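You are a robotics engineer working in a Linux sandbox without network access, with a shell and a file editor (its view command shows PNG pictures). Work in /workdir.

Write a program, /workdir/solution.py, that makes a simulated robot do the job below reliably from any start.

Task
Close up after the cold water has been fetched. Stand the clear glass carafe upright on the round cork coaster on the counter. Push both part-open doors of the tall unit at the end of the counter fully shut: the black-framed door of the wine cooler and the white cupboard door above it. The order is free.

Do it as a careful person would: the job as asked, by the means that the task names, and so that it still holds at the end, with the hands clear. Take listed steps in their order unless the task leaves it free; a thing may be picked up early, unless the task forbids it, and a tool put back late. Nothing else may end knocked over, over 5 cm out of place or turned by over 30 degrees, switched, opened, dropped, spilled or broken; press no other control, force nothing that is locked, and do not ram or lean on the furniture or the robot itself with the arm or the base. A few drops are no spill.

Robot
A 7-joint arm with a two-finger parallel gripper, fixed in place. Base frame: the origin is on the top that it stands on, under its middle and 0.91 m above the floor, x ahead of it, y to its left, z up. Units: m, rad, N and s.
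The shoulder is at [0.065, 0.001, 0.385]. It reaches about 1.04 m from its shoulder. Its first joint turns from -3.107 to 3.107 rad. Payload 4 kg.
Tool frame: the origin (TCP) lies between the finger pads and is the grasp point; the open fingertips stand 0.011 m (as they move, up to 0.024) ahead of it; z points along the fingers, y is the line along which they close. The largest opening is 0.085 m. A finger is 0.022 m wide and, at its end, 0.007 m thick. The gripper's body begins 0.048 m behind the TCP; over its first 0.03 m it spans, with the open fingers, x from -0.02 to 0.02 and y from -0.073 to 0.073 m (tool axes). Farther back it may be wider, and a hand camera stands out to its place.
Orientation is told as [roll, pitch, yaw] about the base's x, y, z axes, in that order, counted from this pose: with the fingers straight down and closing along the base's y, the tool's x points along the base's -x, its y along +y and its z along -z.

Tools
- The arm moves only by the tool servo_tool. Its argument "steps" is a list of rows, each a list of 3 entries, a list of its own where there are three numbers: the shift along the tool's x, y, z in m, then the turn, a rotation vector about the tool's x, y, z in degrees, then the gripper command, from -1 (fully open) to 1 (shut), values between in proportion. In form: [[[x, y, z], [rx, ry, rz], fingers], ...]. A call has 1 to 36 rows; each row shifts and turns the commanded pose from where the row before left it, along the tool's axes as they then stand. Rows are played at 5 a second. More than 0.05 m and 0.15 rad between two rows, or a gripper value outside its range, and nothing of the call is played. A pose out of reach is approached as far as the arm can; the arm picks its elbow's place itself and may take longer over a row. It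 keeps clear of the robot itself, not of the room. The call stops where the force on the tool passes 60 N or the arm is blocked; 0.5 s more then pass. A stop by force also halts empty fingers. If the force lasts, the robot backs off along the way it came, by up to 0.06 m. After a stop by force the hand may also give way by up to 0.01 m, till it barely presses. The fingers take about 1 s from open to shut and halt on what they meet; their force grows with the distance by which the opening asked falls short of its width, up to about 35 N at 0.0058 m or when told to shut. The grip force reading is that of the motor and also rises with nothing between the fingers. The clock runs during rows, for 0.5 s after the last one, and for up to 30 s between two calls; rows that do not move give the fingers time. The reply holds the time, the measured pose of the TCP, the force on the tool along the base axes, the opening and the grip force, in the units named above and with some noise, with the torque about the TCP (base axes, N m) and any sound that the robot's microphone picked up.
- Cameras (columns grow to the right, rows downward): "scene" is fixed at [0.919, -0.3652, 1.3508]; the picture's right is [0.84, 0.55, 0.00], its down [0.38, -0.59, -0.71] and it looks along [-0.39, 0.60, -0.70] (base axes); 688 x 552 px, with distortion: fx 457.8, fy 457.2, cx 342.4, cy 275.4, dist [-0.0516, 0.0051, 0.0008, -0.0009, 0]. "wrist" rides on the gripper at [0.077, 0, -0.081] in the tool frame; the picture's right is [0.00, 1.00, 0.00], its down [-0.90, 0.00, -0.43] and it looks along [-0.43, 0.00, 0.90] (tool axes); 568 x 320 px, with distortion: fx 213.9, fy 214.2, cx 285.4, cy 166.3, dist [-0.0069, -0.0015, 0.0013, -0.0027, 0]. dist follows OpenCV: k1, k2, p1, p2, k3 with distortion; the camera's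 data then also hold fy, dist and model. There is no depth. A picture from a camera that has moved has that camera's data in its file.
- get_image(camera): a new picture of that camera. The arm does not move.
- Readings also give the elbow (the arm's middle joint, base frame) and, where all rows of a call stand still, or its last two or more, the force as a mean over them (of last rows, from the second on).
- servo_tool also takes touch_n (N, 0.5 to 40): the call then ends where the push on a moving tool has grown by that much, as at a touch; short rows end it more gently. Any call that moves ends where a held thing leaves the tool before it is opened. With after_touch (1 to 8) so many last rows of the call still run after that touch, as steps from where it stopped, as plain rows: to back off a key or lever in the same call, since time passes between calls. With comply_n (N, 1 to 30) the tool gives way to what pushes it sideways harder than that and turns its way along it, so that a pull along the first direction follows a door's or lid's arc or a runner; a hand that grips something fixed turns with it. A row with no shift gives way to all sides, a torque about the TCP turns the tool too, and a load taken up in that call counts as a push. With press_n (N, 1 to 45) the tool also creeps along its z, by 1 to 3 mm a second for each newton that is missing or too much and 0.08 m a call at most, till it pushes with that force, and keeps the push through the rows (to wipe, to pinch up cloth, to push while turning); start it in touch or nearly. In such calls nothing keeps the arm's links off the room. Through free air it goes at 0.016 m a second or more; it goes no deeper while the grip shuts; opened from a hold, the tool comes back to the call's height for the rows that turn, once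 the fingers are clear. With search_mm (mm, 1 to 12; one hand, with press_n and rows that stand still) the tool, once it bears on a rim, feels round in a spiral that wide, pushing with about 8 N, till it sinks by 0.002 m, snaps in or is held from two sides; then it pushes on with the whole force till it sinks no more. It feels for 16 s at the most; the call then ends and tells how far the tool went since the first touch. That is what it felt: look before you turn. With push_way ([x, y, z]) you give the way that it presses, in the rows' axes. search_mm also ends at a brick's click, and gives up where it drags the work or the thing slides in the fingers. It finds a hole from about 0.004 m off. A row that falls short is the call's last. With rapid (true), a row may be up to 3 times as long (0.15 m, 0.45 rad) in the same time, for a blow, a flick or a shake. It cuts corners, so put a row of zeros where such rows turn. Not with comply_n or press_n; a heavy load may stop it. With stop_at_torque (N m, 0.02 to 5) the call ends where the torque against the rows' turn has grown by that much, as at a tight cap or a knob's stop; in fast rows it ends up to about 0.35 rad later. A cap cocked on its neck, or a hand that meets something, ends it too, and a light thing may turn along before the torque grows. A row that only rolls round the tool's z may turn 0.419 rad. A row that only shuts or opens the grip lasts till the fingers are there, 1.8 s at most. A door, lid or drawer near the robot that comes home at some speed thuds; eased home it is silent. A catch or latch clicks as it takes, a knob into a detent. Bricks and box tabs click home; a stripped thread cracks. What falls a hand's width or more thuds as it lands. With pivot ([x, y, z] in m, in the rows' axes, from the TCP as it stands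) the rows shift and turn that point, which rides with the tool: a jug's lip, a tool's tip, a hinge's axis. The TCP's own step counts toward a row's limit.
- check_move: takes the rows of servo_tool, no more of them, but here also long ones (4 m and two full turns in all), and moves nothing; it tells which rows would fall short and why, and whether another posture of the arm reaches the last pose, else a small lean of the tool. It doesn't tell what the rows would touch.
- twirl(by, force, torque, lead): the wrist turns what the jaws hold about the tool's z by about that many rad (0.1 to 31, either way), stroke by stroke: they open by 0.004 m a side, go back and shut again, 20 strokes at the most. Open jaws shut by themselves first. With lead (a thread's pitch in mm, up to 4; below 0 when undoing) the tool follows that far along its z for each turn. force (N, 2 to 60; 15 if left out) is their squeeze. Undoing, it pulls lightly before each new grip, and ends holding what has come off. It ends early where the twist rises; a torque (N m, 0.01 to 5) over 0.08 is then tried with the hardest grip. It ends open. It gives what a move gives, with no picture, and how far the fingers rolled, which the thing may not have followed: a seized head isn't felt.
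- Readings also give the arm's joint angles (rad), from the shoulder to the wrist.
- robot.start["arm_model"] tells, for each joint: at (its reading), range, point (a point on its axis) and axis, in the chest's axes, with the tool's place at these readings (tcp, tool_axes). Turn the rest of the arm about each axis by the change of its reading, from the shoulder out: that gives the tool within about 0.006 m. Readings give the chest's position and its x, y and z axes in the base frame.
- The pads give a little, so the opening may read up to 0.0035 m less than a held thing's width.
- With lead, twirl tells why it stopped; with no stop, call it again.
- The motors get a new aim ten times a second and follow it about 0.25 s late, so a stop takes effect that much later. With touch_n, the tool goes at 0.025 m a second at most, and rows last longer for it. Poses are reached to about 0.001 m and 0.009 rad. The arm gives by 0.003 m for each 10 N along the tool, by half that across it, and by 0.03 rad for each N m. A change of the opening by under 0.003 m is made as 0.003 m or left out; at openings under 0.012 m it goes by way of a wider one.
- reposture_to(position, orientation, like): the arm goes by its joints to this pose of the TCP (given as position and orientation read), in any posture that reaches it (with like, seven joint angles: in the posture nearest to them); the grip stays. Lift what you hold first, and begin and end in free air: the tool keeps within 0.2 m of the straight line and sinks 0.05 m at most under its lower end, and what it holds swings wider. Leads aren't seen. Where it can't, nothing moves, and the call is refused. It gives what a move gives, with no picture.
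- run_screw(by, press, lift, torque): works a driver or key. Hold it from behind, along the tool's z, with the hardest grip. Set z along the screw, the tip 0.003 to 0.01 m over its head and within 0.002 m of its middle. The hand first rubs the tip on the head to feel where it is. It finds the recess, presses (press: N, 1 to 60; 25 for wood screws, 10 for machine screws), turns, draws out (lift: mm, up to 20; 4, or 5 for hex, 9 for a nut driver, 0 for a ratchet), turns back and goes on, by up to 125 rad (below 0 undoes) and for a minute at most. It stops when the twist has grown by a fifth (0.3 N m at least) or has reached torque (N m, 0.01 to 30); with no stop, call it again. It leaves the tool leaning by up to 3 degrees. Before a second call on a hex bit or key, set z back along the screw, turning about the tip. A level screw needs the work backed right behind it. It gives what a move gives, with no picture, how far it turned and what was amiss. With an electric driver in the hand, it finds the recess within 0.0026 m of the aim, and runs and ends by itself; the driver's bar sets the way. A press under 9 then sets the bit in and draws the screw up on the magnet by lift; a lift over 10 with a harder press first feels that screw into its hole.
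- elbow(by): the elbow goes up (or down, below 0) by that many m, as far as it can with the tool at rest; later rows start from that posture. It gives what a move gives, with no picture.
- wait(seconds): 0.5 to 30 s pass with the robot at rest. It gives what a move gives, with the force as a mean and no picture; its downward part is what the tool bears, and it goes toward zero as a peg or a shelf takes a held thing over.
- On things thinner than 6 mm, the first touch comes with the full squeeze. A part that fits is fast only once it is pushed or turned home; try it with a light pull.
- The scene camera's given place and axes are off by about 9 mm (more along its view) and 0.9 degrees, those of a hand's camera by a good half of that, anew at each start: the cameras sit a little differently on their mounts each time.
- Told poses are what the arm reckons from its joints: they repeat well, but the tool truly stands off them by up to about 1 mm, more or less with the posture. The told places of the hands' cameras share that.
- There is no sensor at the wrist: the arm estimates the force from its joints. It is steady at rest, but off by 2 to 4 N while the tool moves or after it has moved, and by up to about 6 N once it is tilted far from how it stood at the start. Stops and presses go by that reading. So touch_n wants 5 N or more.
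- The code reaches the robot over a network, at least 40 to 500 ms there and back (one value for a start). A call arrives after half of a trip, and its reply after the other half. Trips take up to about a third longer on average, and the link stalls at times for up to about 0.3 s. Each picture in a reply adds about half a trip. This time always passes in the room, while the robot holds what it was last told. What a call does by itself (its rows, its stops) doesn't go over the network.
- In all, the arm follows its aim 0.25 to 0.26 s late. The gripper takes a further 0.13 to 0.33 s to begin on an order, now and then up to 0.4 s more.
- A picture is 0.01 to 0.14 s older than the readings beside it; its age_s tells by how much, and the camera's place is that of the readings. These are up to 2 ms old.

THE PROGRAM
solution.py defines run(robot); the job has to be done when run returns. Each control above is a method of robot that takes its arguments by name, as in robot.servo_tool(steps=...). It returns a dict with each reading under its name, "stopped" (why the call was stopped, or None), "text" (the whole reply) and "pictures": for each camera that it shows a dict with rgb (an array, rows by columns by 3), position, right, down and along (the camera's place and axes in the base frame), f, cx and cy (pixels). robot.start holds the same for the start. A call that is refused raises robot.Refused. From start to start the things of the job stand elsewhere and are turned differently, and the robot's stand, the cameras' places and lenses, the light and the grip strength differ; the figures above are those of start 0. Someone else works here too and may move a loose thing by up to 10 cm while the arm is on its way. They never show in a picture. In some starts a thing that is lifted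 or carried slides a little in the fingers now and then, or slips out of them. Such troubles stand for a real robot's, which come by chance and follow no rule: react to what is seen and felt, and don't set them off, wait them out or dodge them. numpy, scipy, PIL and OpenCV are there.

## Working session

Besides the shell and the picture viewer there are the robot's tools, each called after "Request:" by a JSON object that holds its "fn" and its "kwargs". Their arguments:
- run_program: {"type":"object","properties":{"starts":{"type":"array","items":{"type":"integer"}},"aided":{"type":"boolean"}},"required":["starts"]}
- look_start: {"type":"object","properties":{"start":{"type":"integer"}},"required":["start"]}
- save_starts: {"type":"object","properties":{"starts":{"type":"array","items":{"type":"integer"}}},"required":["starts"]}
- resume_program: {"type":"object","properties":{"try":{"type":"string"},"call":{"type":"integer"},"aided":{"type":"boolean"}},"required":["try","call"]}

Start 0 reads:
clock: 0.0
position: [0.368, -0.0621, 0.4898]
orientation: [-0.003, -0.002, 0.0]
contact_force: [0.0, 0.0, 0.0]
ft_torque: [0.0, 0.0, 0.0]
finger_gap: 0.0851
grasp_force: 0.0
joint angles: [1.679, -0.529, 1.194, 1.62, 0.497, 1.714, 2.679]
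elbow: [0.092, -0.2051, 0.751]
chest position: [-0.0, 0.0, 0.3849]
chest axes: [[1.0, 0.0, 0.0], [0.0, 1.0, 0.0], [0.0, 0.0, 1.0]]
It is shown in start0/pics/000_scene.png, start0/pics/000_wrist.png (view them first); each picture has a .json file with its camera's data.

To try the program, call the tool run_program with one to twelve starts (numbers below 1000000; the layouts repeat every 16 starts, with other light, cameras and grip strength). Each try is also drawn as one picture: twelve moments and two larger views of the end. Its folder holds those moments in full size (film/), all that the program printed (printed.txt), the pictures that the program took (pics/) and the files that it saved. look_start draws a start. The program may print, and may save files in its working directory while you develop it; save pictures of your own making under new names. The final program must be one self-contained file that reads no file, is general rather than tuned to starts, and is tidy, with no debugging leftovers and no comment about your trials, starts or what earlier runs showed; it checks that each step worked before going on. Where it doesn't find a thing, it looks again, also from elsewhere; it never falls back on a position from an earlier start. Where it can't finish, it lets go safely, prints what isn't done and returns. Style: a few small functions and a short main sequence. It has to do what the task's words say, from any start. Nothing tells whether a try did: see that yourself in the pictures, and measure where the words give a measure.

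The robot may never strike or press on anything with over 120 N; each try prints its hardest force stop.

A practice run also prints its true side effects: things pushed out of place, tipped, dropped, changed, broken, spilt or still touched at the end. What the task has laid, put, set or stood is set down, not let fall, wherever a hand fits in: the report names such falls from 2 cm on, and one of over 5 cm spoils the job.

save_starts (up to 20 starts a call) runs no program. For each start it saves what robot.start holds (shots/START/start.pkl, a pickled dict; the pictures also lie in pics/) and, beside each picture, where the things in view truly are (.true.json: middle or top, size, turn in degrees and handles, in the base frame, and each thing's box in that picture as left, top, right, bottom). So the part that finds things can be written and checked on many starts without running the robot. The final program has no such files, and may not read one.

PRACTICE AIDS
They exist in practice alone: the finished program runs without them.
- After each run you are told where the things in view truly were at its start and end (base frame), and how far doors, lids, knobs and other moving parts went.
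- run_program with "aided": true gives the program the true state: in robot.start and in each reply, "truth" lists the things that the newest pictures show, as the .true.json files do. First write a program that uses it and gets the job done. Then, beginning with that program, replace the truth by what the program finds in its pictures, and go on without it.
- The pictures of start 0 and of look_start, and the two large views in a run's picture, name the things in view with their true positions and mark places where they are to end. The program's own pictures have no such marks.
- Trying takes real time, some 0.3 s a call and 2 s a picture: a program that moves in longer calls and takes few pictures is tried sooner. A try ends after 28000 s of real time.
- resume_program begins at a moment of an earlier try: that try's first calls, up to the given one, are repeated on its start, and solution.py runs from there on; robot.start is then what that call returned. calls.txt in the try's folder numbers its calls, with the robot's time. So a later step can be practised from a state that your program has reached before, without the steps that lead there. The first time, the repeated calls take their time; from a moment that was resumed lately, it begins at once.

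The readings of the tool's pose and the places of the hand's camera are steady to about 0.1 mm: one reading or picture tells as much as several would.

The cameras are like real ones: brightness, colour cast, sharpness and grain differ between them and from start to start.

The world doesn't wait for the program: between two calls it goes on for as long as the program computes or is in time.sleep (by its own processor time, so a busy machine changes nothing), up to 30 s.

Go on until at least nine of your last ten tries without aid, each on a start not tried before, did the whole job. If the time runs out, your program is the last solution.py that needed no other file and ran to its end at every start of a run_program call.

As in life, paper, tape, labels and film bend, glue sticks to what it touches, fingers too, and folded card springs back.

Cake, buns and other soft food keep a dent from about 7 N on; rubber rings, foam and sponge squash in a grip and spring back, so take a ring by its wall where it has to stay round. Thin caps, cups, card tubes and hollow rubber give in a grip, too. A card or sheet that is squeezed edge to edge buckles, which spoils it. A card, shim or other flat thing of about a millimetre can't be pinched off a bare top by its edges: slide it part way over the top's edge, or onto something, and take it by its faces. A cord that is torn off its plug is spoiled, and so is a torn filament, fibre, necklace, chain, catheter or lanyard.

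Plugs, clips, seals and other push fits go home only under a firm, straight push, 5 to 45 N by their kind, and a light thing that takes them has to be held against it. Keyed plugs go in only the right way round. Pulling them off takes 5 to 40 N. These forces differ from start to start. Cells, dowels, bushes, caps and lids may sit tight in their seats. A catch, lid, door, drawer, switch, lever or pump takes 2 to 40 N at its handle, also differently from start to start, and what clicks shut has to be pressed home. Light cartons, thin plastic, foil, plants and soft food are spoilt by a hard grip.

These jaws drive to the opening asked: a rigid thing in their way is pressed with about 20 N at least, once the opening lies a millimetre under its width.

```bash
cd /workdir; ls -laR . | head -50; cat start0/pics/*.json; nproc; python3 -c "import cv2, scipy, numpy; print(cv2.__version__, scipy.__version__, numpy.__version__)"; pip list 2>/dev/null
```

```text
.:
total 16
drwxr-xr-x  4 agent agent 4096 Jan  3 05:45 .
drwxr-xr-x 22 root  root  4096 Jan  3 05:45 ..
drwxr-xr-x  2 agent agent 4096 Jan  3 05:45 pics
drwxr-xr-x  3 agent agent 4096 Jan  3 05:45 start0

./pics:
total 8
drwxr-xr-x 2 agent agent 4096 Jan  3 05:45 .
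drwxr-xr-x 4 agent agent 4096 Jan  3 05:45 ..

./start0:
total 12
drwxr-xr-x 3 agent agent 4096 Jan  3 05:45 .
drwxr-xr-x 4 agent agent 4096 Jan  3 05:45 ..
drwxr-xr-x 2 agent agent 4096 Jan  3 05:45 pics

./start0/pics:
total 792
drwxr-xr-x 2 agent agent   4096 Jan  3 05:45 .
drwxr-xr-x 3 agent agent   4096 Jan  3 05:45 ..
-rw-r--r-- 1 agent agent    275 Jan  1  1970 000_scene.json
-rw-r--r-- 1 agent agent 515227 Jan  1  1970 000_scene.png
-rw-r--r-- 1 agent agent    277 Jan  1  1970 000_wrist.json
-rw-r--r-- 1 agent agent 276047 Jan  1  1970 000_wrist.png
{"position": [0.919, -0.3652, 1.3508], "right": [0.8377, 0.5461, 0.0], "down": [0.3831, -0.5878, -0.7126], "along": [-0.3891, 0.597, -0.7016], "f": 457.8, "cx": 342.4, "cy": 275.4, "fy": 457.2, "dist": [-0.0516, 0.0051, 0.0008, -0.0009, 0], "model": "radial", "age_s": 0.042}{"position": [0.2911, -0.0623, 0.5716], "right": [0.0001, 1.0, -0.0028], "down": [0.9012, 0.0011, 0.4333], "along": [0.4333, -0.0026, -0.9012], "f": 213.9, "cx": 285.4, "cy": 166.3, "fy": 214.2, "dist": [-0.0069, -0.0015, 0.0013, -0.0027, 0], "model": "radial", "age_s": 0.025}2
4.12.0 1.16.1 2.3.5
```

View /workdir/start0/pics/000_scene.png

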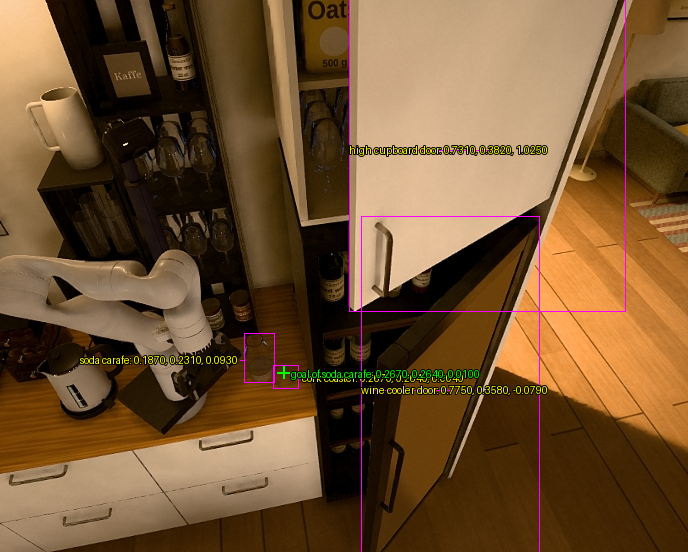

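View /workdir/start0/pics/000_wrist.png

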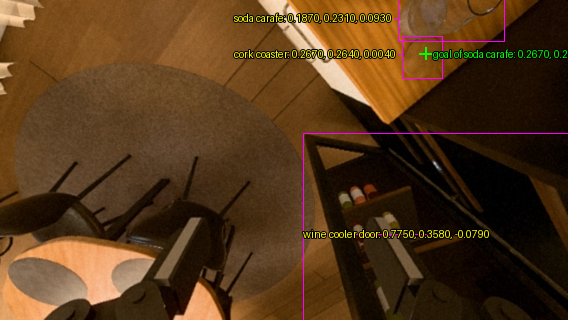

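Request:
{"fn": "save_starts", "kwargs": {"starts": [0,1,2,3,4,5,6,7,8,9,10,11,12,13,14,15]}}

```text
shots/0: start.pkl, pics/000_scene.true.json, pics/000_wrist.true.json
shots/1: start.pkl, pics/000_scene.true.json, pics/000_wrist.true.json
shots/2: start.pkl, pics/000_scene.true.json, pics/000_wrist.true.json
shots/3: start.pkl, pics/000_scene.true.json, pics/000_wrist.true.json
shots/4: start.pkl, pics/000_scene.true.json, pics/000_wrist.true.json
shots/5: start.pkl, pics/000_scene.true.json, pics/000_wrist.true.json
shots/6: start.pkl, pics/000_scene.true.json, pics/000_wrist.true.json
shots/7: start.pkl, pics/000_scene.true.json, pics/000_wrist.true.json
shots/8: start.pkl, pics/000_scene.true.json, pics/000_wrist.true.json
shots/9: start.pkl, pics/000_scene.true.json, pics/000_wrist.true.json
shots/10: start.pkl, pics/000_scene.true.json, pics/000_wrist.true.json
shots/11: start.pkl, pics/000_scene.true.json, pics/000_wrist.true.json
shots/12: start.pkl, pics/000_scene.true.json, pics/000_wrist.true.json
shots/13: start.pkl, pics/000_scene.true.json, pics/000_wrist.true.json
shots/14: start.pkl, pics/000_scene.true.json, pics/000_wrist.true.json
shots/15: start.pkl, pics/000_scene.true.json, pics/000_wrist.true.json
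```

```bash
cd /workdir; ls -R shots/0; cat shots/0/pics/*.true.json; python3 -c "
import pickle
d=pickle.load(open('shots/0/start.pkl','rb'))
for k,v in d.items():
    if k=='pictures':
        for c,p in v.items():
            print(c,{a:(b if a!='rgb' else b.shape) for a,b in p.items()})
    else: print(k,v)
"
```

```text
shots/0:
pics
start.pkl

shots/0/pics:
000_scene.json
000_scene.png
000_scene.true.json
000_wrist.json
000_wrist.png
000_wrist.true.json
{"time_s": 0.0, "things": [{"name": "soda carafe", "centre": [0.187, 0.231, 0.093], "size": [0.086, 0.086, 0.186], "yaw": -80.0, "tilt": 0, "foot_top_z": [0.0, 0.186], "box": [244, 333, 274, 382]}, {"name": "cork coaster", "centre": [0.267, 0.264, 0.004], "size": [0.09, 0.09, 0.007], "yaw": -9.0, "tilt": 0, "foot_top_z": [0.0, 0.007], "box": [273, 365, 298, 388]}, {"name": "high cupboard door", "centre": [0.731, 0.382, 1.025], "handles": [[0.683, 0.13, 0.83]], "moves": "turns", "axis": [0.0, 0.0, 1.0], "pivot": [0.84, 0.656, 0.72], "now": 25.0, "shut_open": [0.0, 100.0], "box": [349, -9, 625, 311]}, {"name": "wine cooler door", "centre": [0.775, 0.358, -0.079], "handles": [[0.777, 0.09, 0.14]], "moves": "turns", "axis": [0.0, 0.0, 1.0], "pivot": [0.839, 0.642, -0.81], "now": 35.0, "shut_open": [0.0, 105.0], "box": [361, 216, 539, 561]}]}{"time_s": 0.0, "things": [{"name": "soda carafe", "centre": [0.187, 0.231, 0.093], "size": [0.086, 0.086, 0.186], "yaw": -80.0, "tilt": 0, "foot_top_z": [0.0, 0.186], "box": [398, -5, 504, 41]}, {"name": "cork coaster", "centre": [0.267, 0.264, 0.004], "size": [0.09, 0.09, 0.007], "yaw": -9.0, "tilt": 0, "foot_top_z": [0.0, 0.007], "box": [402, 36, 442, 78]}, {"name": "high cupboard door", "centre": [0.731, 0.382, 1.025], "handles": [[0.683, 0.13, 0.83]], "moves": "turns", "axis":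 [0.0, 0.0, 1.0], "pivot": [0.84, 0.656, 0.72], "now": 25.0, "shut_open": [0.0, 100.0]}, {"name": "wine cooler door", "centre": [0.775, 0.358, -0.079], "handles": [[0.777, 0.09, 0.14]], "moves": "turns", "axis": [0.0, 0.0, 1.0], "pivot": [0.839, 0.642, -0.81], "now": 35.0, "shut_open": [0.0, 105.0], "box": [303, 133, 583, 339]}]}stopped None
text clock: 0.0
position: [0.368, -0.0621, 0.4898]
orientation: [-0.003, -0.002, 0.0]
contact_force: [0.0, 0.0, 0.0]
ft_torque: [0.0, 0.0, 0.0]
finger_gap: 0.0851
grasp_force: 0.0
joint angles: [1.679, -0.529, 1.194, 1.62, 0.497, 1.714, 2.679]
elbow: [0.092, -0.2051, 0.751]
chest position: [-0.0, 0.0, 0.3849]
chest axes: [[1.0, 0.0, 0.0], [0.0, 1.0, 0.0], [0.0, 0.0, 1.0]]
clock 0.0
position [0.368, -0.0621, 0.4898]
orientation [-0.003, -0.002, 0.0]
contact_force [0.0, 0.0, 0.0]
ft_torque [0.0, 0.0, 0.0]
finger_gap 0.0851
grasp_force 0.0
joint angles [1.679, -0.529, 1.194, 1.62, 0.497, 1.714, 2.679]
elbow [0.092, -0.2051, 0.751]
chest position [-0.0, 0.0, 0.3849]
chest axes [[1.0, 0.0, 0.0], [0.0, 1.0, 0.0], [0.0, 0.0, 1.0]]
scene {'position': array([ 0.919 , -0.3652,  1.3508]), 'right': array([0.8377, 0.5461, 0.    ]), 'down': array([ 0.3831, -0.5878, -0.7126]), 'along': array([-0.3891,  0.597 , -0.7016]), 'f': 457.8, 'cx': 342.4, 'cy': 275.4, 'fy': 457.2, 'dist': array([-0.0516,  0.0051,  0.0008, -0.0009,  0.    ]), 'model': 'radial', 'age_s': 0.042, 'rgb': (552, 688, 3)}
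wrist {'position': array([ 0.2911, -0.0623,  0.5716]), 'right': array([ 1.0e-04,  1.0e+00, -2.8e-03]), 'down': array([0.9012, 0.0011, 0.4333]), 'along': array([ 0.4333, -0.0026, -0.9012]), 'f': 213.9, 'cx': 285.4, 'cy': 166.3, 'fy': 214.2, 'dist': array([-0.0069, -0.0015,  0.0013, -0.0027,  0.    ]), 'model': 'radial', 'age_s': 0.025, 'rgb': (320, 568, 3)}
arm_model {'at': [1.67936, -0.52918, 1.19328, 1.61949, 0.49777, 1.71426, 2.67995], 'range': [[-3.05433, 3.05433], [-2.19911, 2.19911], [-3.05433, 3.05433], [0.03491, 2.53073], [-3.05433, 3.05433], [-2.04204, 2.04204], [-3.05433, 3.05433]], 'point': [[0.06, 0.0, -0.1283], [0.0653, 0.0006, 0.0], [0.0832, -0.1043, 0.1816], [0.0918, -0.2051, 0.3662], [0.2736, -0.1083, 0.3992], [0.3673, -0.0615, 0.4144], [0.3677, -0.0618, 0.247]], 'axis': [[0.0, 0.0, 1.0], [-0.9941, -0.1083, 0.0], [-0.0547, 0.5019, -0.8632], [-0.4533, 0.7578, 0.4693], [-0.886, -0.4409, -0.1438], [-0.4451, 0.8955, -0.0037], [-0.0024, 0.003, 1.0]], 'slides': [False, False, False, False, False, False, False], 'tcp': [0.368, -0.0622, 0.1049], 'tool_axes': [[-1.0, 0.0004, -0.0024], [0.0004, 1.0, -0.0029], [0.0024, -0.003, -1.0]]}
```

```bash
cd /workdir; mkdir -p dev; cat > dev/mont.py <<'E'
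import pickle,cv2,numpy as np
for cam in ['scene','wrist']:
    ims=[]
    for s in range(16):
        d=pickle.load(open(f'shots/{s}/start.pkl','rb'))
        im=np.ascontiguousarray(d['pictures'][cam]['rgb'][:,:,::-1])
        cv2.putText(im,str(s),(5,25),0,0.9,(0,255,0),2)
        ims.append(im)
    if cam=='scene':
        for k in range(4):
            cv2.imwrite(f'dev/m_{cam}{k}.png',np.vstack([np.hstack(ims[k*4+i*2:k*4+i*2+2]) for i in range(2)]))
    else:
        ims+= [ims[0]*0]*2
        cv2.imwrite(f'dev/m_{cam}.png',np.vstack([np.hstack(ims[i*3:i*3+3]) for i in range(6)]))
E
python3 dev/mont.py
```

```text
(no output)
```

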